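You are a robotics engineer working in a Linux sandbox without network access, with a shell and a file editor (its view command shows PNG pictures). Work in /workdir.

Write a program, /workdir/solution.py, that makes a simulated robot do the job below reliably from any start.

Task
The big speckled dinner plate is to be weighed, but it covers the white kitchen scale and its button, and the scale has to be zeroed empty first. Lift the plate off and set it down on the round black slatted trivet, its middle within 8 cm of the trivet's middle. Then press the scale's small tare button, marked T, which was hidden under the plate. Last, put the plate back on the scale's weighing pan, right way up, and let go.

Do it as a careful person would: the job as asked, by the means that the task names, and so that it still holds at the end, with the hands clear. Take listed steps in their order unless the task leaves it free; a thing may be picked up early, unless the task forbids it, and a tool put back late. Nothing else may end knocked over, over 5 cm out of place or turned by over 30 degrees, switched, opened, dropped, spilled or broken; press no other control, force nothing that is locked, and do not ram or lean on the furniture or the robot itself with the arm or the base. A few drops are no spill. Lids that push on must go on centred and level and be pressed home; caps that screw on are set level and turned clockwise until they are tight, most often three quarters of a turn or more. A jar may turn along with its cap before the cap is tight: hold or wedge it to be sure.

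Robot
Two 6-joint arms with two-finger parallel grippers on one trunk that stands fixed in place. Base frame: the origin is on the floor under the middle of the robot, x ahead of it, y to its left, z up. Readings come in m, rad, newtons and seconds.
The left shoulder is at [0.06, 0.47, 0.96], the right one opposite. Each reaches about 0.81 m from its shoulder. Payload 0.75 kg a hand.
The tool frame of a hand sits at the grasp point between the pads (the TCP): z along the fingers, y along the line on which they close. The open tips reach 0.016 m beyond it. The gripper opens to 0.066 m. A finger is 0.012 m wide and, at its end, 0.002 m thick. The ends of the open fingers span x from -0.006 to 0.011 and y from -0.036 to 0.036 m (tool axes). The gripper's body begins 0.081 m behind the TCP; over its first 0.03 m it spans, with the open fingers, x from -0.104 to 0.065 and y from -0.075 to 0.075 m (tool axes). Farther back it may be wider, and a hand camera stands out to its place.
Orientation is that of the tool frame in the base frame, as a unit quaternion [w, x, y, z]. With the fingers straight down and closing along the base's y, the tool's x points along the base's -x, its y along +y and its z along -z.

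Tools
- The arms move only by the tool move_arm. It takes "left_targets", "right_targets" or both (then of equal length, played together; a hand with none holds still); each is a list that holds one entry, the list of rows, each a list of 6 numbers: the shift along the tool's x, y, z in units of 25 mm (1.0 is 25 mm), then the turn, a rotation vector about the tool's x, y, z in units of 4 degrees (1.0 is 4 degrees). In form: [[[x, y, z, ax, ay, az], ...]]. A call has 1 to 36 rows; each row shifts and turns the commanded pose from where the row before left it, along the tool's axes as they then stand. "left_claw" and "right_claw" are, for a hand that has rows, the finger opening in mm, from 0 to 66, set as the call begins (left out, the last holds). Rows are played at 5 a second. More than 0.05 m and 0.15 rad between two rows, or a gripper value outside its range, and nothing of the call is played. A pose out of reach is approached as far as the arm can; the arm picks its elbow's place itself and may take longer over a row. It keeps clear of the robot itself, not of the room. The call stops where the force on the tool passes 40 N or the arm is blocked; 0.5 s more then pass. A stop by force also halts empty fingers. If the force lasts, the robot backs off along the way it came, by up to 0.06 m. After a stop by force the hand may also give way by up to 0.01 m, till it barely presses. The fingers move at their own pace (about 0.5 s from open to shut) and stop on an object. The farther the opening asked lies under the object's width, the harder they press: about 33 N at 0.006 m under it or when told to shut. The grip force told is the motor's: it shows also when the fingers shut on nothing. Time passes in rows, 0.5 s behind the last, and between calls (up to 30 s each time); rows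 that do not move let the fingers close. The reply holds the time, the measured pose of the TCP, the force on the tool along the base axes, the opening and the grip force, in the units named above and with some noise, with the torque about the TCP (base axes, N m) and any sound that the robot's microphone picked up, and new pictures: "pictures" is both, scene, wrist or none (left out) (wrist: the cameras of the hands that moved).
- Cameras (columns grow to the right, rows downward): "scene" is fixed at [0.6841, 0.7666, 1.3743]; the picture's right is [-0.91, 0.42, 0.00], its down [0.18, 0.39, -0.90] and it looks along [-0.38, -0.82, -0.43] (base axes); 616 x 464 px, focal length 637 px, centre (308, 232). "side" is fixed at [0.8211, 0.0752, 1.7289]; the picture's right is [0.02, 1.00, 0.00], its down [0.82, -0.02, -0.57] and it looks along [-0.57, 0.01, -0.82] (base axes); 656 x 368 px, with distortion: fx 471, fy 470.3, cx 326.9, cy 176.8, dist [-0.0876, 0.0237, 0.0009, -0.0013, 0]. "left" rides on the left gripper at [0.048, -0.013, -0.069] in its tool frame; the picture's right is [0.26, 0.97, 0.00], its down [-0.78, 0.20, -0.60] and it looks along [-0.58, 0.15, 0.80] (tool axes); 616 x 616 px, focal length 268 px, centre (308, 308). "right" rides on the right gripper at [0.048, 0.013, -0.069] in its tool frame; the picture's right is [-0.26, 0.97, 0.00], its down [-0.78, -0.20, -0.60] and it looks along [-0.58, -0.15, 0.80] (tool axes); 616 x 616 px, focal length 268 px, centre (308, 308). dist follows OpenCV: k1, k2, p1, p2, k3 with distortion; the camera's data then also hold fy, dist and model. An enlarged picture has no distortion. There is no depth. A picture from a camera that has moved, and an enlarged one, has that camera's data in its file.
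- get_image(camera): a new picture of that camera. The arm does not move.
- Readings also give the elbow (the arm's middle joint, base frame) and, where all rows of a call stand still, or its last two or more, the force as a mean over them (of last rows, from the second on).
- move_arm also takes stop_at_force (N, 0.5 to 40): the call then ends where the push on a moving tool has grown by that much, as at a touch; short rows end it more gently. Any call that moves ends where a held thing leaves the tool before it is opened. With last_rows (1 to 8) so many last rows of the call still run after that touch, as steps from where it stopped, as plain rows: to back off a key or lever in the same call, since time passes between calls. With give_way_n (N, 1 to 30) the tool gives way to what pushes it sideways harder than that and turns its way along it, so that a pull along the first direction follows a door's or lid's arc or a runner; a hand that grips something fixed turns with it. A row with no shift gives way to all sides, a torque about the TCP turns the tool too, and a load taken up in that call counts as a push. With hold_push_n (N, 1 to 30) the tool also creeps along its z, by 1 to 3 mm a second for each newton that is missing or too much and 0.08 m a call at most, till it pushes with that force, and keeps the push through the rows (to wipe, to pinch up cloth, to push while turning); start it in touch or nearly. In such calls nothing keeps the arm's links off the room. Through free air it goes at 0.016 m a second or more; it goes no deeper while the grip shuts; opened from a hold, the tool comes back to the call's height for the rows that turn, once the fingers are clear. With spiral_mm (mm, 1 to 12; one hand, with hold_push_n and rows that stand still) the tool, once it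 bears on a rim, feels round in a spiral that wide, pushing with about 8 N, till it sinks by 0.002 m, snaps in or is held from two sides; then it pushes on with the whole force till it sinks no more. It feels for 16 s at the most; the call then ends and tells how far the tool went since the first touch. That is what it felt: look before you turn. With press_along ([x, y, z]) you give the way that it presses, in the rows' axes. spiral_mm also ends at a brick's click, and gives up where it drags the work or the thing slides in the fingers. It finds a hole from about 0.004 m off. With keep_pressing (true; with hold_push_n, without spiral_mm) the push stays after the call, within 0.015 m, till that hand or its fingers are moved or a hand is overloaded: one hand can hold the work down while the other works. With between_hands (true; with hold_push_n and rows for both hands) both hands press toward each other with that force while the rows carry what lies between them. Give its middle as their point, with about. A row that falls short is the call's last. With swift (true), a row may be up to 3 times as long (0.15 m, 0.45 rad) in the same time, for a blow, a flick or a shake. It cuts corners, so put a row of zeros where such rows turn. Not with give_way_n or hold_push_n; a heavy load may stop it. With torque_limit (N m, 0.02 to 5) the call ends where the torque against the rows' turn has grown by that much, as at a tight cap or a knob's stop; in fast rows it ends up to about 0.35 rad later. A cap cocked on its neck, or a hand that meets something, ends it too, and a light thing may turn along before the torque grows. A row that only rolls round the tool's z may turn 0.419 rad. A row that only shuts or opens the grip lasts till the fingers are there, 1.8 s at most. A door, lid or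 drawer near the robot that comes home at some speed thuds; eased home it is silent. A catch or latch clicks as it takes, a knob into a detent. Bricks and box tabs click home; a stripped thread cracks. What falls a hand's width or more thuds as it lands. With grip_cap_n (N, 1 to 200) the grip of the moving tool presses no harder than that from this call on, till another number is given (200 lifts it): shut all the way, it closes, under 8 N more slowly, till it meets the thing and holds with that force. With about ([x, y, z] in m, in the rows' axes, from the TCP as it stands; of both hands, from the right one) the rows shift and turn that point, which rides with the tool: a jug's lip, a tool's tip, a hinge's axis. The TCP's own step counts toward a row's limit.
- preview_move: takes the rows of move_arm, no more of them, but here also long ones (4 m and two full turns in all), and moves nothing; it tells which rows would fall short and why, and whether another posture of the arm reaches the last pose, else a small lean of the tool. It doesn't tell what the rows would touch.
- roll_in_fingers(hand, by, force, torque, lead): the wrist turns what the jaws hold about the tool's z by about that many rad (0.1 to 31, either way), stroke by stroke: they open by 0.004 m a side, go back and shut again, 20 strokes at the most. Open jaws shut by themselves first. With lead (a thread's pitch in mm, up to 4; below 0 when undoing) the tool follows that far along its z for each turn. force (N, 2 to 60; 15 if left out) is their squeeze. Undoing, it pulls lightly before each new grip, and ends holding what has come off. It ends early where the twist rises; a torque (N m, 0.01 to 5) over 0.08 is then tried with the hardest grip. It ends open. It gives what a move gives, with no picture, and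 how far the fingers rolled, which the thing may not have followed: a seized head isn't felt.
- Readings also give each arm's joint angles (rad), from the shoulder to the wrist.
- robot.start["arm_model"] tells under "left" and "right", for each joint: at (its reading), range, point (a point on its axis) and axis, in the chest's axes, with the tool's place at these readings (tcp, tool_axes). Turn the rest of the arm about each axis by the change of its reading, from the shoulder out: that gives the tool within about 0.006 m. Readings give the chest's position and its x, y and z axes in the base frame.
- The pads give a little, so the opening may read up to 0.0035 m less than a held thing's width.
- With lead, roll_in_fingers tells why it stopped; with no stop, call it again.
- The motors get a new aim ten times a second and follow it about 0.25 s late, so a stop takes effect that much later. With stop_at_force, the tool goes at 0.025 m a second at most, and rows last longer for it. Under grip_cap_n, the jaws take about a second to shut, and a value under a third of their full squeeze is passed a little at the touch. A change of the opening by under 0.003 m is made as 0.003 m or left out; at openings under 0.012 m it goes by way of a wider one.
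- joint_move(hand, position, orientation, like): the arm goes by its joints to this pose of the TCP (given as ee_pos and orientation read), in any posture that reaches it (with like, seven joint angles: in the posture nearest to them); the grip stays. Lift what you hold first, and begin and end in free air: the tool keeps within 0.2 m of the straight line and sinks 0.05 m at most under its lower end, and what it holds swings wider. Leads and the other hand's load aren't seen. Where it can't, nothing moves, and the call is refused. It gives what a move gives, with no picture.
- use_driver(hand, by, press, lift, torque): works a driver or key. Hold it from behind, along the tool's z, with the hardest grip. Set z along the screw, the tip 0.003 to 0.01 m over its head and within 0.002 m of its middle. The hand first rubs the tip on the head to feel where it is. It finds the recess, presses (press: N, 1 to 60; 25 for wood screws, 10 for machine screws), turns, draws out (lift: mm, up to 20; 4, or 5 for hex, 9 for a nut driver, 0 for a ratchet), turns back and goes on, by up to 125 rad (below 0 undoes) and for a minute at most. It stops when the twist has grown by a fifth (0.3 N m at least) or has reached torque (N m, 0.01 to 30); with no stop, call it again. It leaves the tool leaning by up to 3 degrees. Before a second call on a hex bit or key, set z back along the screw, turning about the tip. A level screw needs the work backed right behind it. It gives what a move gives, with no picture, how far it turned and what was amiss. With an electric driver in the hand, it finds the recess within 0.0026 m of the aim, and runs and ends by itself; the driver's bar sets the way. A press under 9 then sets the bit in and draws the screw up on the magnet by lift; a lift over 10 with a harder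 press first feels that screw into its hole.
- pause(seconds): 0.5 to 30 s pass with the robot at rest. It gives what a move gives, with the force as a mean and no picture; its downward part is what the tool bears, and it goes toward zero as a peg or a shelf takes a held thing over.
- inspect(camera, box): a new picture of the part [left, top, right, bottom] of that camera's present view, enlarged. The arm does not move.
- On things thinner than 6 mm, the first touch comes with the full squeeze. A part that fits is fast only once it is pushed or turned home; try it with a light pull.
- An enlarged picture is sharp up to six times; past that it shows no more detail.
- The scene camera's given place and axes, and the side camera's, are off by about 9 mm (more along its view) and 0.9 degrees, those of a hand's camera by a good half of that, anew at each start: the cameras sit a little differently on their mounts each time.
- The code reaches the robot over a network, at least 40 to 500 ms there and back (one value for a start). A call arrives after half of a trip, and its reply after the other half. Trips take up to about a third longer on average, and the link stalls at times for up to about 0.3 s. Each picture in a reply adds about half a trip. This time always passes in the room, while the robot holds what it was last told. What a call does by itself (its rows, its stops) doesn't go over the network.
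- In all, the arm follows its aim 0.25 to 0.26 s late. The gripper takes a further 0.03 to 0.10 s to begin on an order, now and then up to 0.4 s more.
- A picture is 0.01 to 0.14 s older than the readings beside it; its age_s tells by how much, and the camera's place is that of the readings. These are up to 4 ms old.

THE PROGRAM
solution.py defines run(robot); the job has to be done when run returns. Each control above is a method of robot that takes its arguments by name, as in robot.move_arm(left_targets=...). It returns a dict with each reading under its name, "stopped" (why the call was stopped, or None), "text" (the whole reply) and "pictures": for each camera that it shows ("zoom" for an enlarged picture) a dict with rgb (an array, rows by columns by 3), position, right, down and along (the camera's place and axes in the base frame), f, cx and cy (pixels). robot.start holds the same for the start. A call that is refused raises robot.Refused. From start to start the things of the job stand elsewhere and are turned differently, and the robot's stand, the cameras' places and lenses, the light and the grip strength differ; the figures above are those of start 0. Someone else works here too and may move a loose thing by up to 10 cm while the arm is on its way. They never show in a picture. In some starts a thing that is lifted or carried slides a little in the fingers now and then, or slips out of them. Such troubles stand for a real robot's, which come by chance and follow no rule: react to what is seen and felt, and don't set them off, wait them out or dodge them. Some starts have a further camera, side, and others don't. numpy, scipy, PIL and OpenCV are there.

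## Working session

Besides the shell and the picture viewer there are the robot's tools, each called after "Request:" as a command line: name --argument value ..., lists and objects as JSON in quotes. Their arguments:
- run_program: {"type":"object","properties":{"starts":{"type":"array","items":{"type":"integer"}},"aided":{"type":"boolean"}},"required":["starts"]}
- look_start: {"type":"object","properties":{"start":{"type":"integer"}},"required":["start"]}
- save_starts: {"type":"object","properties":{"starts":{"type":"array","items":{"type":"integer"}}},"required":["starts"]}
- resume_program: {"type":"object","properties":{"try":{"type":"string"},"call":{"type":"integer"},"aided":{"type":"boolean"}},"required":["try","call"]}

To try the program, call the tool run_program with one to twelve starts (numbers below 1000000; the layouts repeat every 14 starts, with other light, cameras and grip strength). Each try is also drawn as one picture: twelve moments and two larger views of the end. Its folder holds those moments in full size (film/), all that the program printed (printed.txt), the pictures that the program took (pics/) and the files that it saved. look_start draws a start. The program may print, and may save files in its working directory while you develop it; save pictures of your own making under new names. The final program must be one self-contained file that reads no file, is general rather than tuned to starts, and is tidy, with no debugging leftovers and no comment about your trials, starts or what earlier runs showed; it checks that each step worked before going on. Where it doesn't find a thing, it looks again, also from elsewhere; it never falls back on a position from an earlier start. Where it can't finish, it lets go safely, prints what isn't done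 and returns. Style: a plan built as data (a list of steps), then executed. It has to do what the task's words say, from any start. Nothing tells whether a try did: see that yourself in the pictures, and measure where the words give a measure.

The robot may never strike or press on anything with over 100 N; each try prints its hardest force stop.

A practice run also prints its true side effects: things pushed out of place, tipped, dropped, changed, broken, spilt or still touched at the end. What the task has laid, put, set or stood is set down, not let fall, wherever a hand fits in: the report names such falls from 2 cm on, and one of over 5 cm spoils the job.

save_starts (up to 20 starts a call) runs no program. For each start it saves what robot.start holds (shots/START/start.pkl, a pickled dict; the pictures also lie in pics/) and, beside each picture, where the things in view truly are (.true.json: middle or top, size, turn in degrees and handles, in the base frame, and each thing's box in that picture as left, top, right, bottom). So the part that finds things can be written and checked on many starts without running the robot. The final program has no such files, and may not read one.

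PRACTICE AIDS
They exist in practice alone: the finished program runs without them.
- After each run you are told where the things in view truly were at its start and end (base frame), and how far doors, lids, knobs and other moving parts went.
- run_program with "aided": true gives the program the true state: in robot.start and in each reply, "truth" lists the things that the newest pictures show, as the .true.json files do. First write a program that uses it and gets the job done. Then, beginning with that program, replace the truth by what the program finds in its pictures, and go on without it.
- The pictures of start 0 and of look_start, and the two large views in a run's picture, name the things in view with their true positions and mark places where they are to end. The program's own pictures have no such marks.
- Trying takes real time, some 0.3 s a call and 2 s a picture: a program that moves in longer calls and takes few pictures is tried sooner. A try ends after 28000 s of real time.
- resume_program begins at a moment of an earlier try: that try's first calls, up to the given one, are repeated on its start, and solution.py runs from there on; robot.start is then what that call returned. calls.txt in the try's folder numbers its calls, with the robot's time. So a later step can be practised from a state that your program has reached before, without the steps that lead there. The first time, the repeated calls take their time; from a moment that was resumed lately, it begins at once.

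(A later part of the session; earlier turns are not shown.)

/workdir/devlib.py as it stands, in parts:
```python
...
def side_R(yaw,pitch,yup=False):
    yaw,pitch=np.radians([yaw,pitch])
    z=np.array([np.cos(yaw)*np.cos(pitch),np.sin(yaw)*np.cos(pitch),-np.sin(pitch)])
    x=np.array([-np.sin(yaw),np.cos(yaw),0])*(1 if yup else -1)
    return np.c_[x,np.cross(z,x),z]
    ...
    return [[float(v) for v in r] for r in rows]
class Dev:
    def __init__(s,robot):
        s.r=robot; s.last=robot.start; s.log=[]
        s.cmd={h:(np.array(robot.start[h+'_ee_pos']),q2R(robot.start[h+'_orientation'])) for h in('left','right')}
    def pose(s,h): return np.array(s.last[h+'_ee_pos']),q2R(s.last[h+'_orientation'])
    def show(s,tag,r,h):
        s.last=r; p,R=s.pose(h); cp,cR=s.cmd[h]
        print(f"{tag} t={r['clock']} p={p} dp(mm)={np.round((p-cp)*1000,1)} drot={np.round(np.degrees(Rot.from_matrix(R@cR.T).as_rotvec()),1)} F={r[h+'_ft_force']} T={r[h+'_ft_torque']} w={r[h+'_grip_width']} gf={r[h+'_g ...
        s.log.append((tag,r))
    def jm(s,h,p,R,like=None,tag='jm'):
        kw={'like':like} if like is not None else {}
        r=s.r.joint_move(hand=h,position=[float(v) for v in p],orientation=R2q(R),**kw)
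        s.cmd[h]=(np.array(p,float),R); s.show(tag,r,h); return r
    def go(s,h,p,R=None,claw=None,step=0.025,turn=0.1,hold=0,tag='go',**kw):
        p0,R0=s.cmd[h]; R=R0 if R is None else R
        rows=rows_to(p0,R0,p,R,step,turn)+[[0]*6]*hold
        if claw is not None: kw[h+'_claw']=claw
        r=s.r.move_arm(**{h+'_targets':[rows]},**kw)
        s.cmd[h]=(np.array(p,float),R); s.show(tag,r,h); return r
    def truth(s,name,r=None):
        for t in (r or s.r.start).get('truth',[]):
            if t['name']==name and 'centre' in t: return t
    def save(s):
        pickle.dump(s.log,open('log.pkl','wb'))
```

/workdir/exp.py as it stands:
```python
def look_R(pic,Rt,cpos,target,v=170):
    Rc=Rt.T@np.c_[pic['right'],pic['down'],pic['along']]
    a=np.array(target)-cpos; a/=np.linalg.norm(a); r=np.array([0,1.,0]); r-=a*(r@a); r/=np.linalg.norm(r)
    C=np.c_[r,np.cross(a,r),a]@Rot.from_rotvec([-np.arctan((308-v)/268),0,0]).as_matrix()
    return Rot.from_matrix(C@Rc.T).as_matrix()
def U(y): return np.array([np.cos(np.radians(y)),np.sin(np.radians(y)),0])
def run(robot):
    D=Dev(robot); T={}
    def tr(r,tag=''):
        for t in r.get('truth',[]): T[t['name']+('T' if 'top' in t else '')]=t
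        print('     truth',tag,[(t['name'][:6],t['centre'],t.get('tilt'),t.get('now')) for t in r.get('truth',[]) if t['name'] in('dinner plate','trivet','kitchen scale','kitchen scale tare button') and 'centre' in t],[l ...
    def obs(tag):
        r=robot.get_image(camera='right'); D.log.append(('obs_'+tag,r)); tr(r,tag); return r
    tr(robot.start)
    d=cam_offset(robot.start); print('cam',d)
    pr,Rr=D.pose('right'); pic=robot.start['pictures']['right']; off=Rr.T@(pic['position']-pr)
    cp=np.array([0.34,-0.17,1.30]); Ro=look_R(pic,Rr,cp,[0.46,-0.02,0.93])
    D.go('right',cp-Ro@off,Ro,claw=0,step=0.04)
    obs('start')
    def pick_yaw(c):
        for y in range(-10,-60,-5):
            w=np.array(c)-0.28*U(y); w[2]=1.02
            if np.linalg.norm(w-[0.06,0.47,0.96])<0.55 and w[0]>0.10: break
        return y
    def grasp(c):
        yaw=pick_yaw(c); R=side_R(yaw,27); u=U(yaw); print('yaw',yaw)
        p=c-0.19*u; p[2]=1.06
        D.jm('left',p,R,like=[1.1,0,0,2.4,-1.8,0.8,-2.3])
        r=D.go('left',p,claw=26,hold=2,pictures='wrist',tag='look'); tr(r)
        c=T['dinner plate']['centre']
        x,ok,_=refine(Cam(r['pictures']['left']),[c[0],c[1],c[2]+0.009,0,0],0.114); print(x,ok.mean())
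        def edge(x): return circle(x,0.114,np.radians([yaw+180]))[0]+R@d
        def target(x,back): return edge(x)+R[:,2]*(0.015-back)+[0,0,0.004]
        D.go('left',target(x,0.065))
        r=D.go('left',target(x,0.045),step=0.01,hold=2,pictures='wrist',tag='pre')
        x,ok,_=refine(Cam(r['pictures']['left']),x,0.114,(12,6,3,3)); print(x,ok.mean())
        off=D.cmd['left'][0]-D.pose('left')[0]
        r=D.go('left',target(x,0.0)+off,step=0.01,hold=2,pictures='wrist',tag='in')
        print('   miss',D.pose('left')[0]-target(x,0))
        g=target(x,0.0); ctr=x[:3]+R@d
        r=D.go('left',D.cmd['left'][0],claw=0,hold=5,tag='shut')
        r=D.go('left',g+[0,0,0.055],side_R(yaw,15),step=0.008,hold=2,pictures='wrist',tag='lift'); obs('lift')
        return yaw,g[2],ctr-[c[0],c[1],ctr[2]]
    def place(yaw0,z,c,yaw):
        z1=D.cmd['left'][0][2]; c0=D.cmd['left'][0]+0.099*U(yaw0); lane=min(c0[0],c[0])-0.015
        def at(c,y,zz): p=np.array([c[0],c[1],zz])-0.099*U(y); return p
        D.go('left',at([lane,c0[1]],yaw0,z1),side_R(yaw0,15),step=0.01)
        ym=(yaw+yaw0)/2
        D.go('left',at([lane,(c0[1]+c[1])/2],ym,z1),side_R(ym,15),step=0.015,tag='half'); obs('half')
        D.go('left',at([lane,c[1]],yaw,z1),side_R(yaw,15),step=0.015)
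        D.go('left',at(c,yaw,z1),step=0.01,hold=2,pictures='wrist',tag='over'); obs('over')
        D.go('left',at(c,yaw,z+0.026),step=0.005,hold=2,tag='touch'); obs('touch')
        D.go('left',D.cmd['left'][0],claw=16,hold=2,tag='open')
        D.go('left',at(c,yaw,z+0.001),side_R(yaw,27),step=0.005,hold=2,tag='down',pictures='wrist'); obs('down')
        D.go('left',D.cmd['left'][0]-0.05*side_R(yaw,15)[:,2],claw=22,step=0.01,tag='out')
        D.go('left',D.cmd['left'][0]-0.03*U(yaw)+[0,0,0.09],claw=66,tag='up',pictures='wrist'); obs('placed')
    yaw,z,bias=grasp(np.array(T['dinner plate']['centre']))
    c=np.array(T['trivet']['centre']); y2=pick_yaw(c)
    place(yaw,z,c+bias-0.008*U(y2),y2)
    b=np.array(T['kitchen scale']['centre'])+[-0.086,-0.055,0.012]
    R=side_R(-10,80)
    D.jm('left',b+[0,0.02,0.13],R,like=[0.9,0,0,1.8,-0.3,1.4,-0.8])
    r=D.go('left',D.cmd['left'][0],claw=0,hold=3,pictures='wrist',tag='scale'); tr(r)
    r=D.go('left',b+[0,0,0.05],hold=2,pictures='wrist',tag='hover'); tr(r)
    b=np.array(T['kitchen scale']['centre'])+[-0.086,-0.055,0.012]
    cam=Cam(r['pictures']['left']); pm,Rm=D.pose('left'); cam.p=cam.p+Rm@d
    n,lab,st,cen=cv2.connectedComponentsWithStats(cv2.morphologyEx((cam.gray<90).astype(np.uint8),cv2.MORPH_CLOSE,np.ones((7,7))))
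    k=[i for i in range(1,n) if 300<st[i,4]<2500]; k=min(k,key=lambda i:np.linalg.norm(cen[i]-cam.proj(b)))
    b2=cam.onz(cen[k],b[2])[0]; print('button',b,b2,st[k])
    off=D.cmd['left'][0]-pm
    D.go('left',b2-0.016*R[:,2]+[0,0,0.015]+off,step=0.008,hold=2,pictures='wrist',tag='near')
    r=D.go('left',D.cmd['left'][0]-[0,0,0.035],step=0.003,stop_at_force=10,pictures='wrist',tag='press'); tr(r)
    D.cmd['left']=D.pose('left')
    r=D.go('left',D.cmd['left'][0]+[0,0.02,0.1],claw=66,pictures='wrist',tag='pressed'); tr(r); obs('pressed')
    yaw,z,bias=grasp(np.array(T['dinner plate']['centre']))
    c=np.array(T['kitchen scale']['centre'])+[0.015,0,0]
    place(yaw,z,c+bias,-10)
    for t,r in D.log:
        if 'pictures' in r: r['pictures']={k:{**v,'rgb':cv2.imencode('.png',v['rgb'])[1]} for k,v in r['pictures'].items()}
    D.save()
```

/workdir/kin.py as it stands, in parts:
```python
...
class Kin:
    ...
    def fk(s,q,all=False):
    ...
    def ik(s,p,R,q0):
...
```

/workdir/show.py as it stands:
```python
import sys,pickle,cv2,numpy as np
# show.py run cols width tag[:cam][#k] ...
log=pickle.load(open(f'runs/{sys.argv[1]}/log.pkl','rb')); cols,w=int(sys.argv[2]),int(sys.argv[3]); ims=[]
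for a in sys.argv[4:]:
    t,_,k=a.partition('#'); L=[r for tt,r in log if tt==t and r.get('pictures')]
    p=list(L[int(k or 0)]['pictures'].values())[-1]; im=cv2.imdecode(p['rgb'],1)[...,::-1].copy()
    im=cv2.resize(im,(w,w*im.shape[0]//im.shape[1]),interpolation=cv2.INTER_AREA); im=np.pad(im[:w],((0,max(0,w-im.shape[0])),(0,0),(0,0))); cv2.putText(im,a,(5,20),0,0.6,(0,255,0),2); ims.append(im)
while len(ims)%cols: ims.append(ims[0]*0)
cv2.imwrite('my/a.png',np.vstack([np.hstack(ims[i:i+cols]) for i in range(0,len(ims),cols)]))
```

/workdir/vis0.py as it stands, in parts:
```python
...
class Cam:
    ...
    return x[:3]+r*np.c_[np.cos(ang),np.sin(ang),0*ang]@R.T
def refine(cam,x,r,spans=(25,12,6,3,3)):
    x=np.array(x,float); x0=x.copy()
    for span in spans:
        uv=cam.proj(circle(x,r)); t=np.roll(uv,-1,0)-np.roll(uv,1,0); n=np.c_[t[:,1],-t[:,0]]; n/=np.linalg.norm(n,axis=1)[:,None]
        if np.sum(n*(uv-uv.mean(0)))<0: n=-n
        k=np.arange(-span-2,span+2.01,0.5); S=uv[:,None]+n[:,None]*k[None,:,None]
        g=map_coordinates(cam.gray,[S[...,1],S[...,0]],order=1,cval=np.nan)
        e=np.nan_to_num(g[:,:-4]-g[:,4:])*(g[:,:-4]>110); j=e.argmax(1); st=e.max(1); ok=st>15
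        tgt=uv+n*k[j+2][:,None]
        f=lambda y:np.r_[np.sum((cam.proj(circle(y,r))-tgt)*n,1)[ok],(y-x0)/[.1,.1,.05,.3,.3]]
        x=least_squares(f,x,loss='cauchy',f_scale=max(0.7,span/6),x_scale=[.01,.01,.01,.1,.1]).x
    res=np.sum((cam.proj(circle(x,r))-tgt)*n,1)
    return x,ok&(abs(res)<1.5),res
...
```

View /workdir/my/a.png

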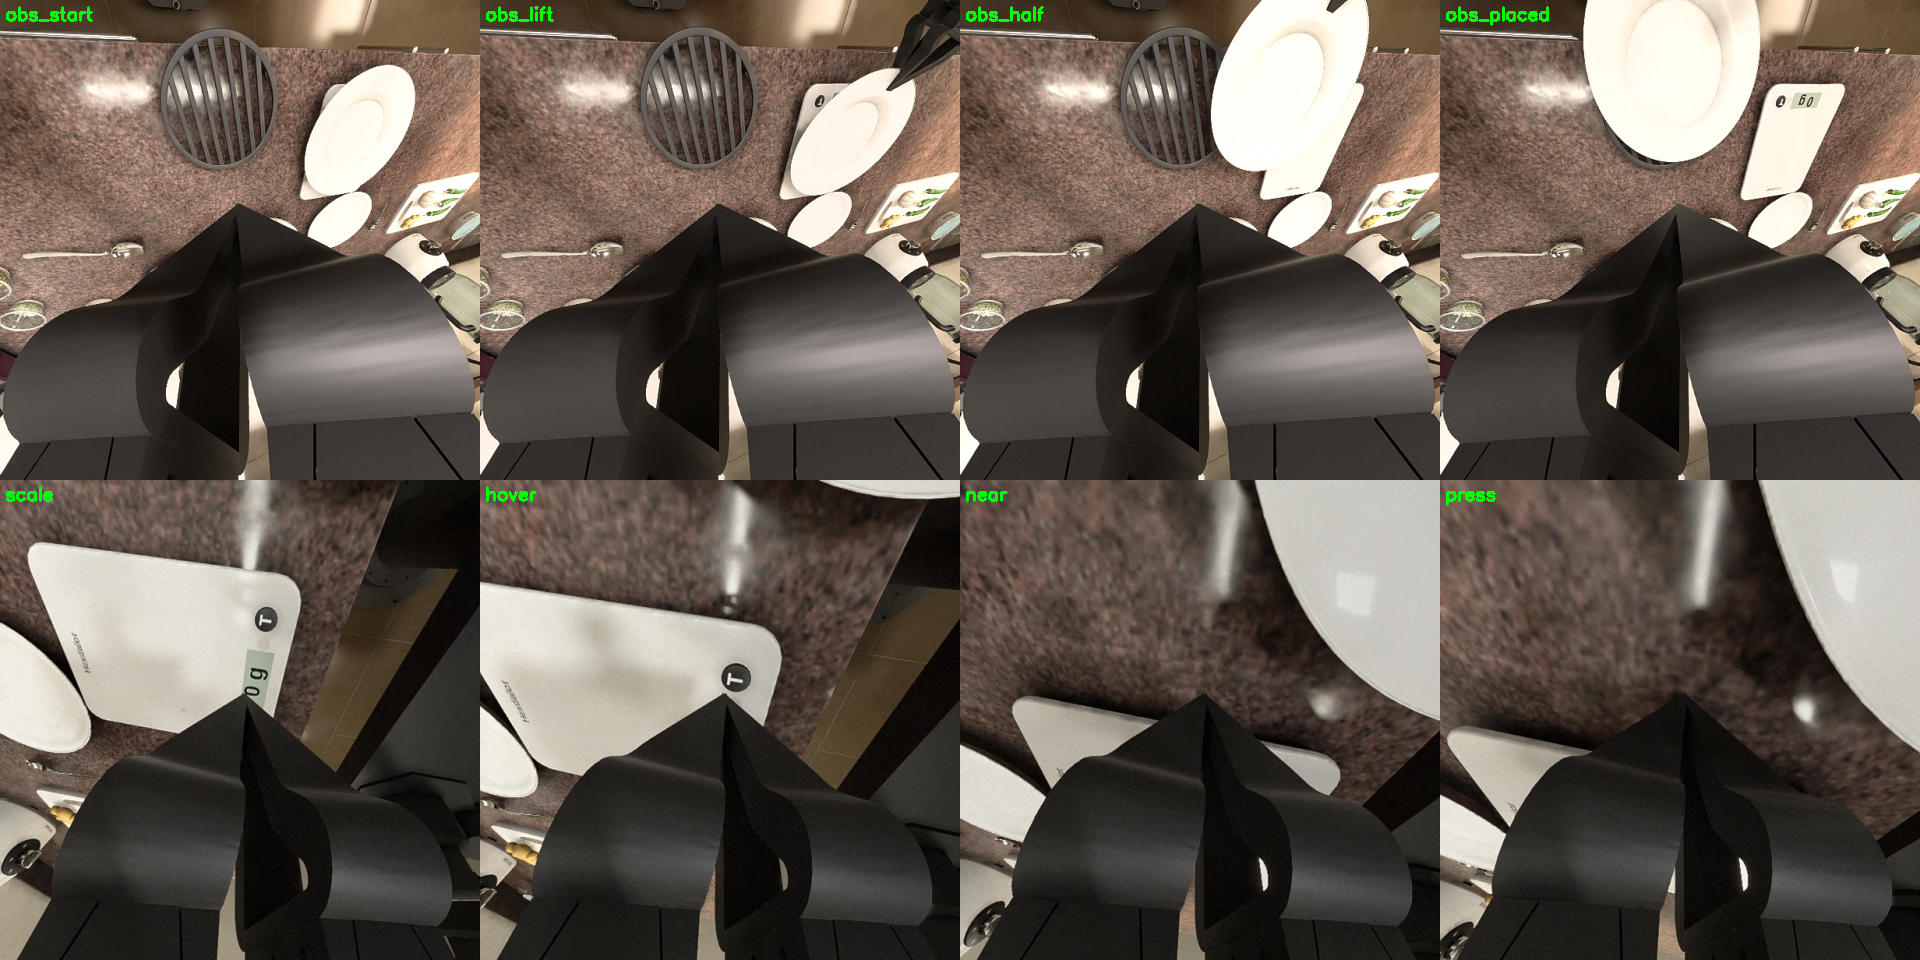

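```bash
cd /workdir; grep -n "truth \(down\|placed\|touch\|over\)" runs/005_start1/printed.txt | cut -c1-90 | head -4; cat > jerr.py <<'E'
import re,sys,pickle,numpy as np
from kin import *
np.set_printoptions(precision=1,suppress=True,linewidth=200)
d=pickle.load(open('shots/1/start.pkl','rb')); K=Kin(d['arm_model']['left'])
prev=None; idx=[0,1,3,4,5,6]
for l in open('runs/005_start1/printed.txt'):
    m=re.match(r'(\w+) t=(\S+) p=\[(.*?)\] dp\(mm\)=\[(.*?)\] drot=\[(.*?)\].*q=\[(.*?)\]',l)
    if not m or float(m[2])<4: continue
    dp=np.array(m[4].split(),float)/1000; dr=np.radians(np.array(m[5].split(),float)); q=np.array(m[6].split(','),float)
    p,R=K.fk(q); qc,e=K.ik(p-dp,Rot.from_rotvec(-dr).as_matrix()@R,q)
    s=''.join('+' if v>0.004 else '-' if v<-0.004 else '0' for v in (qc-prev)[idx]) if prev is not None else '      '
    prev=qc
    print(f'{m[1]:8s}{m[2]:>6s}',s,(q-qc)[idx]*1000,'dz',dp[2]*1000,'fk-read',(p-np.array(m[3].split(),float))*1000,q[idx].round(2).tolist())
E
python3 jerr.py
```

```text
23:     truth over [('dinner', [0.384, -0.047, 0.966], 9, None), ('kitche', [0.385, 0.15, 
25:     truth touch [('dinner', [0.385, -0.05, 0.947], 7, None), ('kitche', [0.385, 0.15, 
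28:     truth down [('dinner', [0.383, -0.05, 0.939], 0, None), ('kitche', [0.385, 0.15, 0
31:     truth placed [('dinner', [0.348, -0.039, 0.939], 0, None), ('kitche', [0.385, 0.15
jm         7.5        [-2.4 19.5 -2.3 11.1  2.9  3.3] dz -5.9 fk-read [ 0.2  0.3 -0.3] [1.44, -0.44, 2.38, -1.19, 1.15, -2.94]
look       9.1 000000 [-0.9 18.6  0.8  4.8  2.7  4.5] dz -5.7 fk-read [ 0.4  0.2 -0.2] [1.44, -0.44, 2.38, -1.19, 1.15, -2.94]
go        10.9 -++--+ [ 3.6 -2.   0.5  6.4  4.6  2.4] dz 0.1 fk-read [0.  0.1 0.2] [1.31, -0.24, 2.55, -1.46, 0.95, -2.54]
pre       12.8 -+---+ [ 0.9 -0.3 11.9  4.6 -0.4 -0.7] dz -4.0 fk-read [ 0.  -0.1  0.6] [1.24, -0.18, 2.55, -1.55, 0.89, -2.49]
in        15.3 -+---+ [ 2.9  2.1 15.7 -5.2  5.3 11.1] dz -4.5 fk-read [-0.1 -0.2 -0.4] [1.06, -0.07, 2.5, -1.74, 0.78, -2.4]
shut      17.6 00000+ [-0.4 -0.1  4.5 -2.6  3.7 -9.6] dz -0.7 fk-read [ 0.1  0.2 -0.3] [1.06, -0.08, 2.49, -1.74, 0.78, -2.41]
lift      20.3 +-+-++ [-0.1 35.6  4.3 10.1 -8.  -1.1] dz -15.6 fk-read [ 0.1 -0.  -0.5] [1.11, -0.12, 2.52, -1.84, 0.93, -2.35]
go        23.3 +-+++- [ -4.2  25.5   1.5  11.7 -14.4  -3.2] dz -10.4 fk-read [-0.1 -0.5 -0.2] [1.45, -0.2, 2.59, -1.58, 1.17, -2.39]
half      26.0 ++-++- [ -3.    7.8  18.1  10.5 -11.5   1.5] dz -10.7 fk-read [-0.1  0.1 -0.4] [1.5, 0.16, 2.15, -1.51, 1.21, -2.47]
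go        29.1 ++-++- [ -2.8   9.   25.6  12.8 -11.7   4.3] dz -15.4 fk-read [ 0.3 -0.1  0.7] [1.52, 0.51, 1.58, -1.42, 1.24, -2.7]
over      30.7 -00--- [ 3.6 12.3 17.9 21.7  0.5 -1.1] dz -15.3 fk-read [0.2 0.2 0.2] [1.49, 0.52, 1.57, -1.43, 1.23, -2.71]
touch     33.6 0++--+ [ 2.3 11.   2.1 17.1  0.4 -7.6] dz -8.9 fk-read [-0.3 -0.2  0.8] [1.49, 0.56, 1.58, -1.46, 1.22, -2.64]
open      36.5 000000 [ 3.4 11.7  2.7 19.5  2.7 -2.4] dz -9.6 fk-read [ 0.  -0.3 -0.1] [1.49, 0.57, 1.58, -1.46, 1.22, -2.63]
down      38.9 ---+-- [  5.8  14.9   9.  -17.5  11.4  11.5] dz -7.1 fk-read [ 0.3  0.1 -0.3] [1.46, 0.56, 1.55, -1.28, 1.12, -2.76]
out       41.3 +-++++ [-4.4 42.4  0.2 -1.4 -3.3  5.4] dz -20.8 fk-read [-0.1 -0.4 -0.3] [1.56, 0.53, 1.59, -1.23, 1.19, -2.74]
up        42.9 +--++- [-1.1 46.4 10.6  1.6 -0.6  9. ] dz -25.5 fk-read [ 0.5 -0.  -0.2] [1.62, 0.41, 1.49, -1.14, 1.34, -2.95]
jm        48.3 ---+++ [ 2.6 38.  13.5 -0.3 -4.  -5.8] dz -21.1 fk-read [0.4 0.5 0.1] [0.79, 0.22, 1.35, -0.1, 1.47, 2.18]
scale     50.4 000000 [ 1.3 35.5  9.7  0.5  1.4 -2.3] dz -18.9 fk-read [-0.3  0.1 -0.2] [0.79, 0.22, 1.35, -0.1, 1.48, 2.19]
hover     52.5 +++--+ [ 0.   7.1 -3.4 -0.8  7.7  1.1] dz -2.3 fk-read [ 0.2  0.4 -0.1] [0.82, 0.26, 1.51, -0.11, 1.25, 2.25]
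near      56.3 -+-++- [ 3.2  6.3 15.5 -2.8 -3.9  5.6] dz -8.3 fk-read [ 0.2 -0.1  0.2] [0.81, 0.59, 1.06, -0.11, 1.37, 2.22]
press     60.2 0++0-+ [ 3.5  7.9 -3.7 -0.9  9.6  0.9] dz -3.3 fk-read [-0.3 -0.1 -0.5] [0.81, 0.61, 1.13, -0.11, 1.28, 2.23]
pressed   62.2 ---++- [ -2.5  38.7 -16.5   3.4  16.1  -0.2] dz -15.6 fk-read [ 0.  -0.1  0.3] [0.78, 0.57, 0.91, -0.1, 1.57, 2.17]
jm        67.8 +-+--- [-3.7 27.6  3.1  6.5 -1.1  3.8] dz -13.2 fk-read [-0.5 -0.4 -0. ] [1.66, -0.01, 1.99, -1.23, 1.03, -2.96]
look      69.3 000000 [-1.7 27.7  2.4  8.4  0.  -3.3] dz -13.2 fk-read [-0.1 -0.4 -0. ] [1.66, -0.01, 1.99, -1.23, 1.03, -2.96]
go        71.2 -++--+ [  3.2  -2.3  -3.4  19.5   2.4 -15.8] dz -0.1 fk-read [-0.2  0.2 -0.1] [1.59, 0.13, 2.1, -1.44, 0.9, -2.65]
pre       73.0 -+---+ [ 1.8  1.7 12.7  8.2  2.4 -3.9] dz -5.6 fk-read [-0.2  0.1 -0.2] [1.54, 0.18, 2.09, -1.49, 0.87, -2.62]
in        75.5 -+---0 [ 1.5  4.8 11.2  7.4  0.6 -0.7] dz -6.8 fk-read [-0.3 -0.  -0.2] [1.44, 0.29, 1.99, -1.56, 0.78, -2.61]
shut      77.9 000000 [-0.3  1.9  5.7 -8.4  2.3 -0.3] dz -1.7 fk-read [-0.4 -0.1 -0.1] [1.44, 0.29, 1.99, -1.57, 0.79, -2.62]
lift      80.6 +-+-++ [ -1.9  45.1   5.4  19.6 -14.1  -2.2] dz -27.1 fk-read [-0.3 -0.6  0.3] [1.47, 0.27, 2.03, -1.74, 0.91, -2.48]
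go        82.4 +0+++0 [ -3.7  43.6   5.   14.4 -17.1  -0.7] dz -25.7 fk-read [-0.1 -0.4  0.8] [1.51, 0.27, 2.04, -1.72, 0.94, -2.48]
half      84.9 +-++++ [ -5.2  36.8   2.    9.8 -16.3  -2.6] dz -16.7 fk-read [-0.1  0.4 -0.2] [1.57, 0.06, 2.32, -1.6, 1.13, -2.41]
go        87.8 +-++++ [ -5.3  22.5  -2.9  15.6 -15.6  -9.1] dz -8.7 fk-read [ 0.3  0.3 -0.3] [1.64, -0.17, 2.56, -1.44, 1.3, -2.38]
over      92.2 -+---+ [ -0.2   3.3  13.8  20.8 -10.7 -10.7] dz -9.5 fk-read [-0.1 -0.4 -0.3] [0.98, -0.06, 2.44, -1.95, 0.85, -2.32]
touch     95.2 0++-++ [ -1.7   0.6  -0.6  14.  -16.1  -8.8] dz -3.8 fk-read [0.2 0.3 0.1] [0.98, 0.03, 2.46, -2.04, 0.9, -2.17]
open      98.2 000000 [ -1.6   2.   -0.8  20.2 -17.4 -17.3] dz -5.0 fk-read [ 0.2  0.1 -0.2] [0.98, 0.03, 2.46, -2.04, 0.9, -2.18]
down     100.6 ---+-- [ -3.1   2.7   8.9 -20.5   3.6  10.6] dz -1.8 fk-read [0.  0.1 0.3] [0.94, 0.01, 2.41, -1.87, 0.7, -2.36]
out      103.3 +-+++- [-4.5 23.3 -3.   4.3 -8.  -1.1] dz -8.3 fk-read [ 0.3 -0.3  0. ] [1.08, -0.1, 2.5, -1.68, 0.78, -2.45]
up       104.9 +--++- [-3.2 19.8 15.1 -0.7 -5.   3.2] dz -11.6 fk-read [ 0.2  0.3 -0.1] [1.2, -0.38, 2.4, -1.28, 0.92, -2.96]
```

```bash
cd /workdir; python3 - <<'E'
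s=open('devlib.py').read()
s=s.replace('''        print(f"{tag} t=''','''        r['cmd']=(h,cp.copy(),cR.copy())
        LOG(f"{tag} t=''').replace("class Dev:","def LOG(*a): print(*a,file=open('dev.txt','a'))\nclass Dev:")
open('devlib.py','w').write(s)
s=open('exp.py').read()
s=s.replace('print(','LOG(')
s=s.replace("cp=np.array([0.34,-0.17,1.30]); Ro=look_R(pic,Rr,cp,[0.46,-0.02,0.93])","cp=np.array([0.31,-0.19,1.28]); Ro=look_R(pic,Rr,cp,[0.44,-0.01,0.93])").replace("Ro,claw=0,","Ro,")
s=s.replace("        D.jm('left',p,R,like=[1.1,0,0,2.4,-1.8,0.8,-2.3])\n        r=D.go('left',p,claw=26,hold=2,","        if D.last['left_joint angles'][5]>0: D.jm('left',p+[0,0,0.04],R,like=[1.1,0,0,2.4,1.6,-0.8,0.4])\n        r=D.go('left',p,R,claw=66,hold=2,")
s=s.replace("D.go('left',target(x,0.065))","D.go('left',target(x,0.065),claw=26)")
s=s.replace("x,ok,_=refine(Cam(r['pictures']['left']),x,0.114,(12,6,3,3)); LOG(x,ok.mean())","x,ok,_=refine(Cam(r['pictures']['left']),x,0.114,(12,6,3,3),[.003,.003,.003,.002,.002]); LOG(x,ok.mean()); tr(r)")
s=s.replace("""side_R(yaw,15),step=0.008,hold=2,pictures='wrist',tag='lift'); obs('lift')""","""side_R(yaw,15),step=0.008,hold=2,tag='lift0')
        r=D.go('left',D.cmd['left'][0]+[0,0,g[2]+0.042-D.pose('left')[0][2]],step=0.008,hold=2,pictures='wrist',tag='lift'); obs('lift')""")
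s=s.replace("""        D.go('left',D.cmd['left'][0]-0.05*side_R(yaw,15)[:,2],claw=22,step=0.01,tag='out')""","""        p0=D.pose('left')[0]
        D.go('left',D.cmd['left'][0]+[0,0,0.006],claw=26,hold=2,tag='wide')
        for k in (0.01,0.02,0.03,0.05):
            t=p0-k*side_R(yaw,20)[:,2]+[0,0,0.003]
            D.go('left',D.cmd['left'][0]+t-D.pose('left')[0],step=0.01,tag='out')""")
s=s.replace("at(c,yaw,z+0.001)","at(c,yaw,z+0.005)")
s=s.replace("""    R=side_R(-10,80)
    D.jm('left',b+[0,0.02,0.13],R,like=[0.9,0,0,1.8,-0.3,1.4,-0.8])
    r=D.go('left',D.cmd['left'][0],claw=0,hold=3,pictures='wrist',tag='scale'); tr(r)
    r=D.go('left',b+[0,0,0.05],hold=2,""","""    R=side_R(0,65)
    r=D.go('left',b+[0,0.05,0.14],R,hold=2,pictures='wrist',tag='scale'); tr(r)
    r=D.go('left',b+[0,0.0,0.05],claw=0,hold=2,""")
s=s.replace("(cam.gray<90)","(cam.gray<0.65*np.percentile(cam.gray,90))").replace("cv2.MORPH_CLOSE,np.ones((7,7))","cv2.MORPH_CLOSE,np.ones((5,5))")
s=s.replace("b+[0,0.0,0.05],claw=0","b+[-0.007,0.012,0.05],claw=0").replace("LOG('button',b,b2,st[k])","LOG('button',b,b2,st[k]); b2=b2 if np.linalg.norm(b2-b)<0.03 else b")
s=s.replace("    yaw,z,bias=grasp(np.array(T['dinner plate']['centre']))\n    c=np.array(T['kitchen","    D.go('left',D.cmd['left'][0]+[-0.06,0,0.04],side_R(-10,40))\n    yaw,z,bias=grasp(np.array(T['dinner plate']['centre']))\n    c=np.array(T['kitchen")
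s=s.replace("def run(robot):\n    D=Dev(robot); T={}","def run(robot):\n    D=Dev(robot)\n    try: job(robot,D)\n    finally:\n        for t,r in D.log:\n            if 'pictures' in r: r['pictures']={k:{**v,'rgb':cv2.imencode('.png',v['rgb'])[1]} for k,v in r['pictures'].items()}\n        D.save()\ndef job(robot,D):\n    T={}")
s=s[:s.rindex("    for t,r in D.log:")]
open('exp.py','w').write(s)
s=open('vis0.py').read()
s=s.replace("spans=(25,12,6,3,3)):","spans=(25,12,6,3,3),sig=[.1,.1,.05,.3,.3]):").replace("(y-x0)/[.1,.1,.05,.3,.3]","(y-x0)/sig")
open('vis0.py','w').write(s)
E
cat devlib.py vis0.py calib0.py exp.py > solution.py
```

```text
(no output)
```

Request:
run_program --starts '[0,2,3,4,5,6]' --aided true

```text
start 0: the program ran to its end; ended at 90 s after 62 calls; force stops 0; side effects: none; picture: runs/006_start0/film.png
truly, at the start (base frame, m): dinner plate middle [0.449, 0.255, 0.939], turned -90.0 degrees; trivet top [0.446, -0.076, 0.928], turned -36.0 degrees; kitchen scale pan top [0.489, 0.255, 0.928], turned -90.0 degrees; kitchen scale middle [0.471, 0.255, 0.919], turned -90.0 degrees; trivet middle [0.446, -0.076, 0.919], turned -36.0 degrees; serving plate middle [0.68, 0.325, 0.92], turned -90.0 degrees; sauce bowl middle [0.665, 0.085, 0.944], turned -90.0 degrees; teaspoon middle [0.69, 0.495, 0.917], turned -10.0 degrees; tablespoon middle [0.625, -0.285, 0.919], turned 82.0 degrees
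truly, at the end (base frame, m): dinner plate middle [0.484, 0.244, 0.939], turned -90.0 degrees; trivet top [0.446, -0.076, 0.928], turned -36.0 degrees; kitchen scale tare button middle [0.374, 0.201, 0.929], slid to -0.0 (shut 0.0, open 0.002); kitchen scale pan top [0.482, 0.248, 0.928], turned -95.0 degrees; kitchen scale middle [0.464, 0.249, 0.919], turned -95.0 degrees; trivet middle [0.446, -0.076, 0.919], turned -36.0 degrees; serving plate middle [0.68, 0.325, 0.92], turned -90.0 degrees; tablespoon middle [0.625, -0.285, 0.919], turned 82.0 degrees; sauce bowl middle [0.665, 0.085, 0.944], turned -90.0 degrees
truly, parts that move: kitchen scale tare button slides from 0 (shut) to 2 (open) mm: -0 at the start, -0 to 1.6 on the way, -0 at the end; right pan cupboard door turns from 0 (shut) to 108 (open) degrees: 0 at the start, 0 to 0 on the way, 0 at the end; top drawer unit drawer slides from 0 (shut) to 475 (open) mm: 0 at the start, 0 to 0 on the way, 0 at the end; second drawer unit drawer slides from 0 (shut) to 475 (open) mm: 0 at the start, 0 to 0 on the way, 0 at the end

start 2: the program crashed; ended at 47 s after 31 calls; force stops 0; side effects: none; picture: runs/006_start2/film.png
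truly, at the start (base frame, m): dinner plate middle [0.449, 0.255, 0.939], turned -90.0 degrees; trivet top [0.409, -0.025, 0.928], turned -114.0 degrees; kitchen scale tare button middle [0.385, 0.2, 0.929], slid to -0.0 (shut 0.0, open 0.002); kitchen scale pan top [0.489, 0.255, 0.928], turned -90.0 degrees; kitchen scale middle [0.471, 0.255, 0.919], turned -90.0 degrees; serving plate middle [0.68, 0.325, 0.92], turned -90.0 degrees; front left burner knob middle [0.522, -0.722, 0.954], turned to 0.0 degrees (shut 0.0, open 170.0); garlic bulb middle [0.65, 0.635, 0.947], turned -70.0 degrees; chilli seed bowl middle [0.64, -0.45, 0.929], turned -90.0 degrees; teaspoon middle [0.69, 0.495, 0.917], turned -10.0 degrees; steel skimmer middle [0.608, -0.765, 1.103], turned -142.0 degrees
truly, at the end (base frame, m): dinner plate middle [0.449, 0.255, 0.939], turned -90.0 degrees; trivet top [0.409, -0.025, 0.928], turned -114.0 degrees; kitchen scale tare button middle [0.385, 0.2, 0.929], slid to -0.0 (shut 0.0, open 0.002); kitchen scale pan top [0.489, 0.255, 0.928], turned -90.0 degrees; kitchen scale middle [0.471, 0.255, 0.919], turned -90.0 degrees; trivet middle [0.409, -0.025, 0.919], turned -114.0 degrees; sauce bowl middle [0.665, 0.085, 0.944], turned -90.0 degrees; serving plate middle [0.68, 0.325, 0.92], turned -90.0 degrees; tablespoon middle [0.625, -0.285, 0.919], turned 82.0 degrees; teaspoon middle [0.69, 0.495, 0.917], turned -10.0 degrees; steel oil pot middle [0.817, 0.228, 0.945], turned -90.0 degrees
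truly, parts that move: kitchen scale tare button slides from 0 (shut) to 2 (open) mm: -0 at the start, -0 to -0 on the way, -0 at the end; front left burner knob turns from 0 (shut) to 170 (open) degrees: 0 at the start, 0 to 0 on the way, 0 at the end; right pan cupboard door turns from 0 (shut) to 108 (open) degrees: 0 at the start, 0 to 0 on the way, 0 at the end; top drawer unit drawer slides from 0 (shut) to 475 (open) mm: 0 at the start, 0 to 0 on the way, 0 at the end
Traceback (most recent call last):
  File "solution.py", line 109, in run
    try: job(robot,D)
         ~~~^^^^^^^^^
  File "solution.py", line 179, in job
    k=[i for i in range(1,n) if 300<st[i,4]<2500]; k=min(k,key=lambda i:np.linalg.norm(cen[i]-cam.proj(b)))
                                                     ~~~^^^^^^^^^^^^^^^^^^^^^^^^^^^^^^^^^^^^^^^^^^^^^^^^^^^
ValueError: min() iterable argument is empty

start 3: the program ran to its end; ended at 104 s after 62 calls; force stops 5, the hardest at 52 N; side effects: none; picture: runs/006_start3/film.png
truly, at the start (base frame, m): dinner plate middle [0.499, 0.155, 0.939], turned -90.0 degrees; trivet top [0.481, -0.085, 0.928], turned -122.0 degrees; kitchen scale pan top [0.539, 0.155, 0.928], turned -90.0 degrees; trivet middle [0.481, -0.085, 0.919], turned -122.0 degrees; kitchen scale middle [0.521, 0.155, 0.919], turned -90.0 degrees
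truly, at the end (base frame, m): dinner plate middle [0.491, -0.086, 0.939], turned -92.0 degrees; trivet top [0.481, -0.085, 0.928], turned -122.0 degrees; kitchen scale tare button middle [0.432, 0.1, 0.929], slid to -0.0 (shut 0.0, open 0.002); kitchen scale pan top [0.537, 0.151, 0.928], turned -92.0 degrees; kitchen scale middle [0.519, 0.152, 0.919], turned -92.0 degrees; trivet middle [0.481, -0.085, 0.919], turned -122.0 degrees; serving plate middle [0.73, 0.225, 0.92], turned -90.0 degrees
truly, parts that move: right pan cupboard door turns from 0 (shut) to 108 (open) degrees: 0 at the start, 0 to 0 on the way, 0 at the end; kitchen scale tare button slides from 0 (shut) to 2 (open) mm: -0 at the start, -0 to 1 on the way, -0 at the end; top drawer unit drawer slides from 0 (shut) to 475 (open) mm: 0 at the start, 0 to 0 on the way, 0 at the end; second drawer unit drawer slides from 0 (shut) to 475 (open) mm: 0 at the start, 0 to 0 on the way, 0 at the end

start 4: the program ran to its end; ended at 88 s after 62 calls; force stops 0; side effects: none; picture: runs/006_start4/film.png
truly, at the start (base frame, m): dinner plate middle [0.399, 0.255, 0.939], turned -90.0 degrees; trivet top [0.356, 0.033, 0.928], turned 63.0 degrees; kitchen scale tare button middle [0.335, 0.2, 0.929], slid to -0.0 (shut 0.0, open 0.002); kitchen scale pan top [0.439, 0.255, 0.928], turned -90.0 degrees; kitchen scale middle [0.421, 0.255, 0.919], turned -90.0 degrees; trivet middle [0.356, 0.033, 0.919], turned 63.0 degrees; igniter button middle [0.49, -0.657, 0.951], slid to -0.0 (shut 0.0, open 0.006); front left burner knob middle [0.472, -0.722, 0.954], turned to 0.0 degrees (shut 0.0, open 170.0); chilli seed bowl middle [0.59, -0.45, 0.929], turned -90.0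 degrees; serving plate middle [0.63, 0.325, 0.92], turned -90.0 degrees; steel skimmer middle [0.558, -0.765, 1.103], turned -142.0 degrees; steel kadai middle [0.622, -0.71, 1.076], turned -89.0 degrees; sauce bowl middle [0.615, 0.085, 0.944], turned -90.0 degrees; tablespoon middle [0.575, -0.285, 0.919], turned 82.0 degrees; pan support middle [0.622, -0.71, 1.012], turned -43.0 degrees
truly, at the end (base frame, m): dinner plate middle [0.433, 0.253, 0.939], turned -84.0 degrees; trivet top [0.356, 0.033, 0.928], turned 63.0 degrees; kitchen scale tare button middle [0.327, 0.202, 0.929], slid to -0.0 (shut 0.0, open 0.002); kitchen scale pan top [0.434, 0.25, 0.928], turned -94.0 degrees; kitchen scale middle [0.416, 0.251, 0.919], turned -94.0 degrees; trivet middle [0.356, 0.033, 0.919], turned 63.0 degrees; tablespoon middle [0.575, -0.285, 0.919], turned 82.0 degrees; serving plate middle [0.63, 0.325, 0.92], turned -90.0 degrees; sauce bowl middle [0.615, 0.085, 0.944], turned -90.0 degrees; fried fish piece middle [0.691, -0.105, 0.928], turned -179.0 degrees
truly, parts that move: kitchen scale tare button slides from 0 (shut) to 2 (open) mm: -0 at the start, -0 to 1.6 on the way, -0 at the end; igniter button slides from 0 (shut) to 6 (open) mm: -0 at the start, -0 to -0 on the way, -0 at the end; front left burner knob turns from 0 (shut) to 170 (open) degrees: 0 at the start, 0 to 0 on the way, 0 at the end; right pan cupboard door turns from 0 (shut) to 108 (open) degrees: 0 at the start, 0 to 0 on the way, 0 at the end; top drawer unit drawer slides from 0 (shut) to 475 (open) mm: 0 at the start, 0 to 0 on the way, 0 at the end

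start 5: the program ran to its end; ended at 88 s after 62 calls; force stops 4, the hardest at 58 N; side effects: none; picture: runs/006_start5/film.png
truly, at the start (base frame, m): dinner plate middle [0.399, 0.205, 0.939], turned -90.0 degrees; trivet top [0.39, 0.004, 0.928], turned -87.0 degrees; kitchen scale pan top [0.439, 0.205, 0.928], turned -90.0 degrees; kitchen scale middle [0.421, 0.205, 0.919], turned -90.0 degrees; trivet middle [0.39, 0.004, 0.919], turned -87.0 degrees; serving plate middle [0.63, 0.275, 0.92], turned -90.0 degrees; chilli seed bowl middle [0.59, -0.5, 0.929], turned -90.0 degrees; sauce bowl middle [0.615, 0.035, 0.944], turned -90.0 degrees; front left burner knob middle [0.472, -0.772, 0.954], turned to 0.0 degrees (shut 0.0, open 170.0); tablespoon middle [0.575, -0.335, 0.919], turned 82.0 degrees; teaspoon middle [0.64, 0.445, 0.917], turned -10.0 degrees; steel skimmer middle [0.558, -0.815, 1.103], turned -142.0 degrees; steel kadai middle [0.622, -0.76, 1.076], turned -89.0 degrees
truly, at the end (base frame, m): dinner plate middle [0.375, 0.011, 0.939], turned -87.0 degrees; trivet top [0.39, 0.004, 0.928], turned -87.0 degrees; kitchen scale tare button middle [0.337, 0.149, 0.929], slid to -0.0 (shut 0.0, open 0.002); kitchen scale pan top [0.441, 0.203, 0.928], turned -91.0 degrees; kitchen scale middle [0.423, 0.203, 0.919], turned -91.0 degrees; trivet middle [0.39, 0.004, 0.919], turned -87.0 degrees; tablespoon middle [0.575, -0.335, 0.919], turned 82.0 degrees; serving plate middle [0.632, 0.275, 0.92], turned -90.0 degrees; sauce bowl middle [0.615, 0.035, 0.944], turned -90.0 degrees; fried fish piece middle [0.691, -0.155, 0.928], turned -179.0 degrees; fried fish piece middle [0.702, -0.197, 0.927],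 turned 112.0 degrees
truly, parts that move: front left burner knob turns from 0 (shut) to 170 (open) degrees: 0 at the start, 0 to 0 on the way, 0 at the end; kitchen scale tare button slides from 0 (shut) to 2 (open) mm: -0 at the start, -0 to 1.8 on the way, -0 at the end; right pan cupboard door turns from 0 (shut) to 108 (open) degrees: 0 at the start, 0 to 0 on the way, 0 at the end; top drawer unit drawer slides from 0 (shut) to 475 (open) mm: 0 at the start, 0 to 0 on the way, 0 at the end

start 6: the program ran to its end; ended at 88 s after 62 calls; force stops 0; side effects: none; picture: runs/006_start6/film.png
truly, at the start (base frame, m): dinner plate middle [0.399, 0.055, 0.939], turned -90.0 degrees; trivet top [0.395, -0.168, 0.928], turned 14.0 degrees; kitchen scale pan top [0.439, 0.055, 0.928], turned -90.0 degrees; trivet middle [0.395, -0.168, 0.919], turned 14.0 degrees; kitchen scale middle [0.421, 0.055, 0.919], turned -90.0 degrees; sauce bowl middle [0.615, -0.115, 0.944], turned -90.0 degrees; serving plate middle [0.63, 0.125, 0.92], turned -90.0 degrees
truly, at the end (base frame, m): dinner plate middle [0.436, 0.037, 0.939], turned -105.0 degrees; trivet top [0.395, -0.168, 0.928], turned 14.0 degrees; kitchen scale tare button middle [0.328, 0.002, 0.929], slid to -0.0 (shut 0.0, open 0.002); kitchen scale pan top [0.435, 0.051, 0.928], turned -93.0 degrees; kitchen scale middle [0.417, 0.052, 0.919], turned -93.0 degrees; trivet middle [0.395, -0.168, 0.919], turned 14.0 degrees; sauce bowl middle [0.615, -0.115, 0.944], turned -90.0 degrees; serving plate middle [0.63, 0.125, 0.92], turned -90.0 degrees
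truly, parts that move: kitchen scale tare button slides from 0 (shut) to 2 (open) mm: -0 at the start, -0 to 0.4 on the way, -0 at the end; right pan cupboard door turns from 0 (shut) to 108 (open) degrees: 0 at the start, 0 to 0 on the way, 0 at the end; top drawer unit drawer slides from 0 (shut) to 475 (open) mm: 0 at the start, 0 to 0 on the way, 0 at the end
```

```bash
cd /workdir; cat > lg.sh <<'E'
#!/bin/bash
# lg.sh run from to
sed -E 's/ drot=\[[^]]*\]//; s/ T=\[[^]]*\]//; s/ q=\[[^]]*\]//; s/ stop=None//; s/ +/ /g; s/\(.kitche., [^)]*\), //g' runs/$1/dev.txt | sed -n "$2,$3p" | cut -c1-${4:-190}
E
chmod +x lg.sh; ./lg.sh 006_start2 2 20 150; echo; grep -n "stop=stopped\|stop=[^N]" runs/006_start{3,5}/dev.txt | sed -E 's/ drot=\[[^]]*\]//; s/ T=\[[^]]*\]//; s/ q=\[[^]]*\]//' | cut -c10-270
```

```text
cam [0.0012 0.0004 0. ]
go t=3.6 p=[ 0.3679 -0.1585 1.2262] dp(mm)=[-0.6 -2.5 -3.2] F=[-13.2, -11.9, -16.6] w=0.0661 gf=0.1
 truth start [('dinner', [0.449, 0.255, 0.939], 0, None), ('trivet', [0.409, -0.025, 0.919], 0, None)] ['taken']
yaw -10
jm t=7.7 p=[0.2626 0.2848 1.0957] dp(mm)=[ 0.7 -3.2 -4.3] F=[6.5, -11.2, 1.9] w=0.0661 gf=0.0
look t=9.2 p=[0.261 0.2897 1.0603] dp(mm)=[-0.9 1.7 0.3] F=[-2.7, 1.7, 6.4] w=0.0661 gf=0.1
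 truth [('dinner', [0.449, 0.255, 0.939], 0, None), ('trivet', [0.409, -0.025, 0.919], 0, None)] []
[ 0.4407 0.2727 0.921 -0.0139 0.0826] 0.8666666666666667
go t=10.9 p=[0.2832 0.2998 0.958 ] dp(mm)=[-1.3 0.7 1.7] F=[-3.1, -1.1, 6.9] w=0.0261 gf=0.1
pre t=12.5 p=[0.2992 0.2999 0.9443] dp(mm)=[-2.9 3.9 -3. ] F=[-7.4, 7.1, 1.5] w=0.0261 gf=0.0
[0.4169 0.26 0.9407 0.0453 0.0822] 0.36666666666666664
 truth [('dinner', [0.449, 0.255, 0.939], 0, None), ('trivet', [0.409, -0.025, 0.919], 0, None)] []
in t=14.4 p=[0.318 0.2754 0.948 ] dp(mm)=[-2.7 3.2 -2.6] F=[-7.4, 9.1, 2.1] w=0.0261 gf=0.1
 miss [ 0.0002 -0.0007 0.0004]
shut t=16.5 p=[0.3188 0.2747 0.9483] dp(mm)=[-1.9 2.5 -2.3] F=[-5.4, 6.4, 0.5] w=0.0 gf=19.6
lift0 t=18.9 p=[0.3184 0.2754 0.9945] dp(mm)=[ 0.6 -0.7 -8.1] F=[7.4, -11.1, -5.7] w=0.0 gf=19.2
lift t=20.1 p=[0.3173 0.2759 0.9948] dp(mm)=[-0.5 -0.2 -2.9] F=[3.5, -4.8, 2.4] w=0.0 gf=19.5
 truth lift [('dinner', [0.449, 0.255, 0.939], 0, None), ('trivet', [0.409, -0.025, 0.919], 0, None)] ['taken']
go t=22.3 p=[0.2569 0.275 0.9939] dp(mm)=[ 0.8 -1.1 -3.8] F=[3.6, -11.7, -6.4] w=0.0 gf=19.7

start3/dev.txt:44:press t=54.7 p=[0.4325 0.1012 0.9469] dp(mm)=[ 0.5  1.6 18.4] F=[-6.6, 8.4, -2.3] w=0.0 gf=19.5 stop=stopped in row 9 (left hand): the force on the tool changed by as much as was asked; the commanded pose now lies on the row's line, as far alo
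start3/dev.txt:46:pressed t=55.7 p=[0.4366 0.103  0.9543] dp(mm)=[  4.1 -18.2 -92.6] F=[2.1, -2.8, 2.4] w=0.0374 gf=0.0 stop=stopped in row 2 (left hand): the force on the tool passed its limit at 40 N (the readings are from after the stop); the commanded pose 
start3/dev.txt:54:go t=62.7 p=[ 0.3545 -0.079   0.9141] dp(mm)=[-22.7 -24.6 -61.3] F=[0.0, -2.2, -0.1] w=0.027 gf=2.0 stop=stopped in row 5 (left hand): the force on the tool passed its limit at 40 N (the readings are from after the stop); the commanded pose is
start3/dev.txt:55:pre t=64.1 p=[ 0.3547 -0.083   0.9149] dp(mm)=[-40.1 -25.5 -51.4] F=[1.0, -8.0, 0.7] w=0.026 gf=0.2 stop=stopped in row 4 (left hand): the force on the tool passed its limit at 40 N (the readings are from after the stop); the commanded pose is
start3/dev.txt:58:in t=66.3 p=[ 0.3559 -0.084   0.9153] dp(mm)=[-118.4  -45.   -82. ] F=[0.1, -6.1, 1.5] w=0.0264 gf=1.1 stop=stopped in row 7 (left hand): the force on the tool passed its limit at 48 N (the readings are from after the stop); the commanded pose
start3/dev.txt:72:open t=93.5 p=[0.3754 0.1252 0.9269] dp(mm)=[-103.2  -48.4  -45. ] F=[1.2, -1.1, -2.4] w=0.0021 gf=0.0 stop=stopped in row 1 (left hand): the force on the tool passed its limit at 52 N (the readings are from after the stop); the commanded pose
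start5/dev.txt:44:press t=49.7 p=[0.3283 0.1534 0.9409] dp(mm)=[-0.5  0.6 14.1] F=[-1.7, 5.7, -2.8] w=0.0 gf=26.1 stop=stopped in row 10 (left hand): the force on the tool changed by as much as was asked; the commanded pose now lies on the row's line, as far al
start5/dev.txt:46:pressed t=50.5 p=[0.3351 0.153  0.9523] dp(mm)=[  6.8 -20.4 -88.6] F=[1.4, -2.1, 2.0] w=0.0363 gf=0.0 stop=stopped in row 2 (left hand): the force on the tool passed its limit at 40 N (the readings are from after the stop); the commanded pose 
start5/dev.txt:61:lift0 t=63.6 p=[0.2628 0.0484 0.8984] dp(mm)=[-21.5  -8.6 -93.6] F=[-1.4, -6.3, -7.6] w=0.0 gf=0.1 stop=stopped in row 6 (left hand): the force on the tool passed its limit at 40 N (the readings are from after the stop); the commanded pose is 
start5/dev.txt:70:touch t=78.5 p=[0.3309 0.2302 0.9325] dp(mm)=[-16.  -10.9 -30.5] F=[-6.9, 4.9, 11.5] w=0.0 gf=0.0 stop=stopped in row 17 (left hand): the force on the tool passed its limit at 41 N (the readings are from after the stop); the commanded pose is 
start5/dev.txt:75:wide t=82.9 p=[0.3351 0.2265 0.9424] dp(mm)=[-11.8 -14.6  -5.6] F=[0.1, 2.0, -0.2] w=0.0187 gf=0.0 stop=stopped in row 2 (left hand): the force on the tool passed its limit at 58 N (the readings are from after the stop); the commanded pose is 
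```

```bash
cd /workdir; python3 show.py 006_start2 4 400 obs_start look pre in; cp my/a.png my/b.png;  python3 show.py 006_start5 4 400 near press look#1 pre#1; python3 -c "
import cv2,numpy as np
cv2.imwrite('my/a.png',np.vstack([cv2.imread('my/b.png'),cv2.imread('my/a.png')]))"
```

```text
(no output)
```

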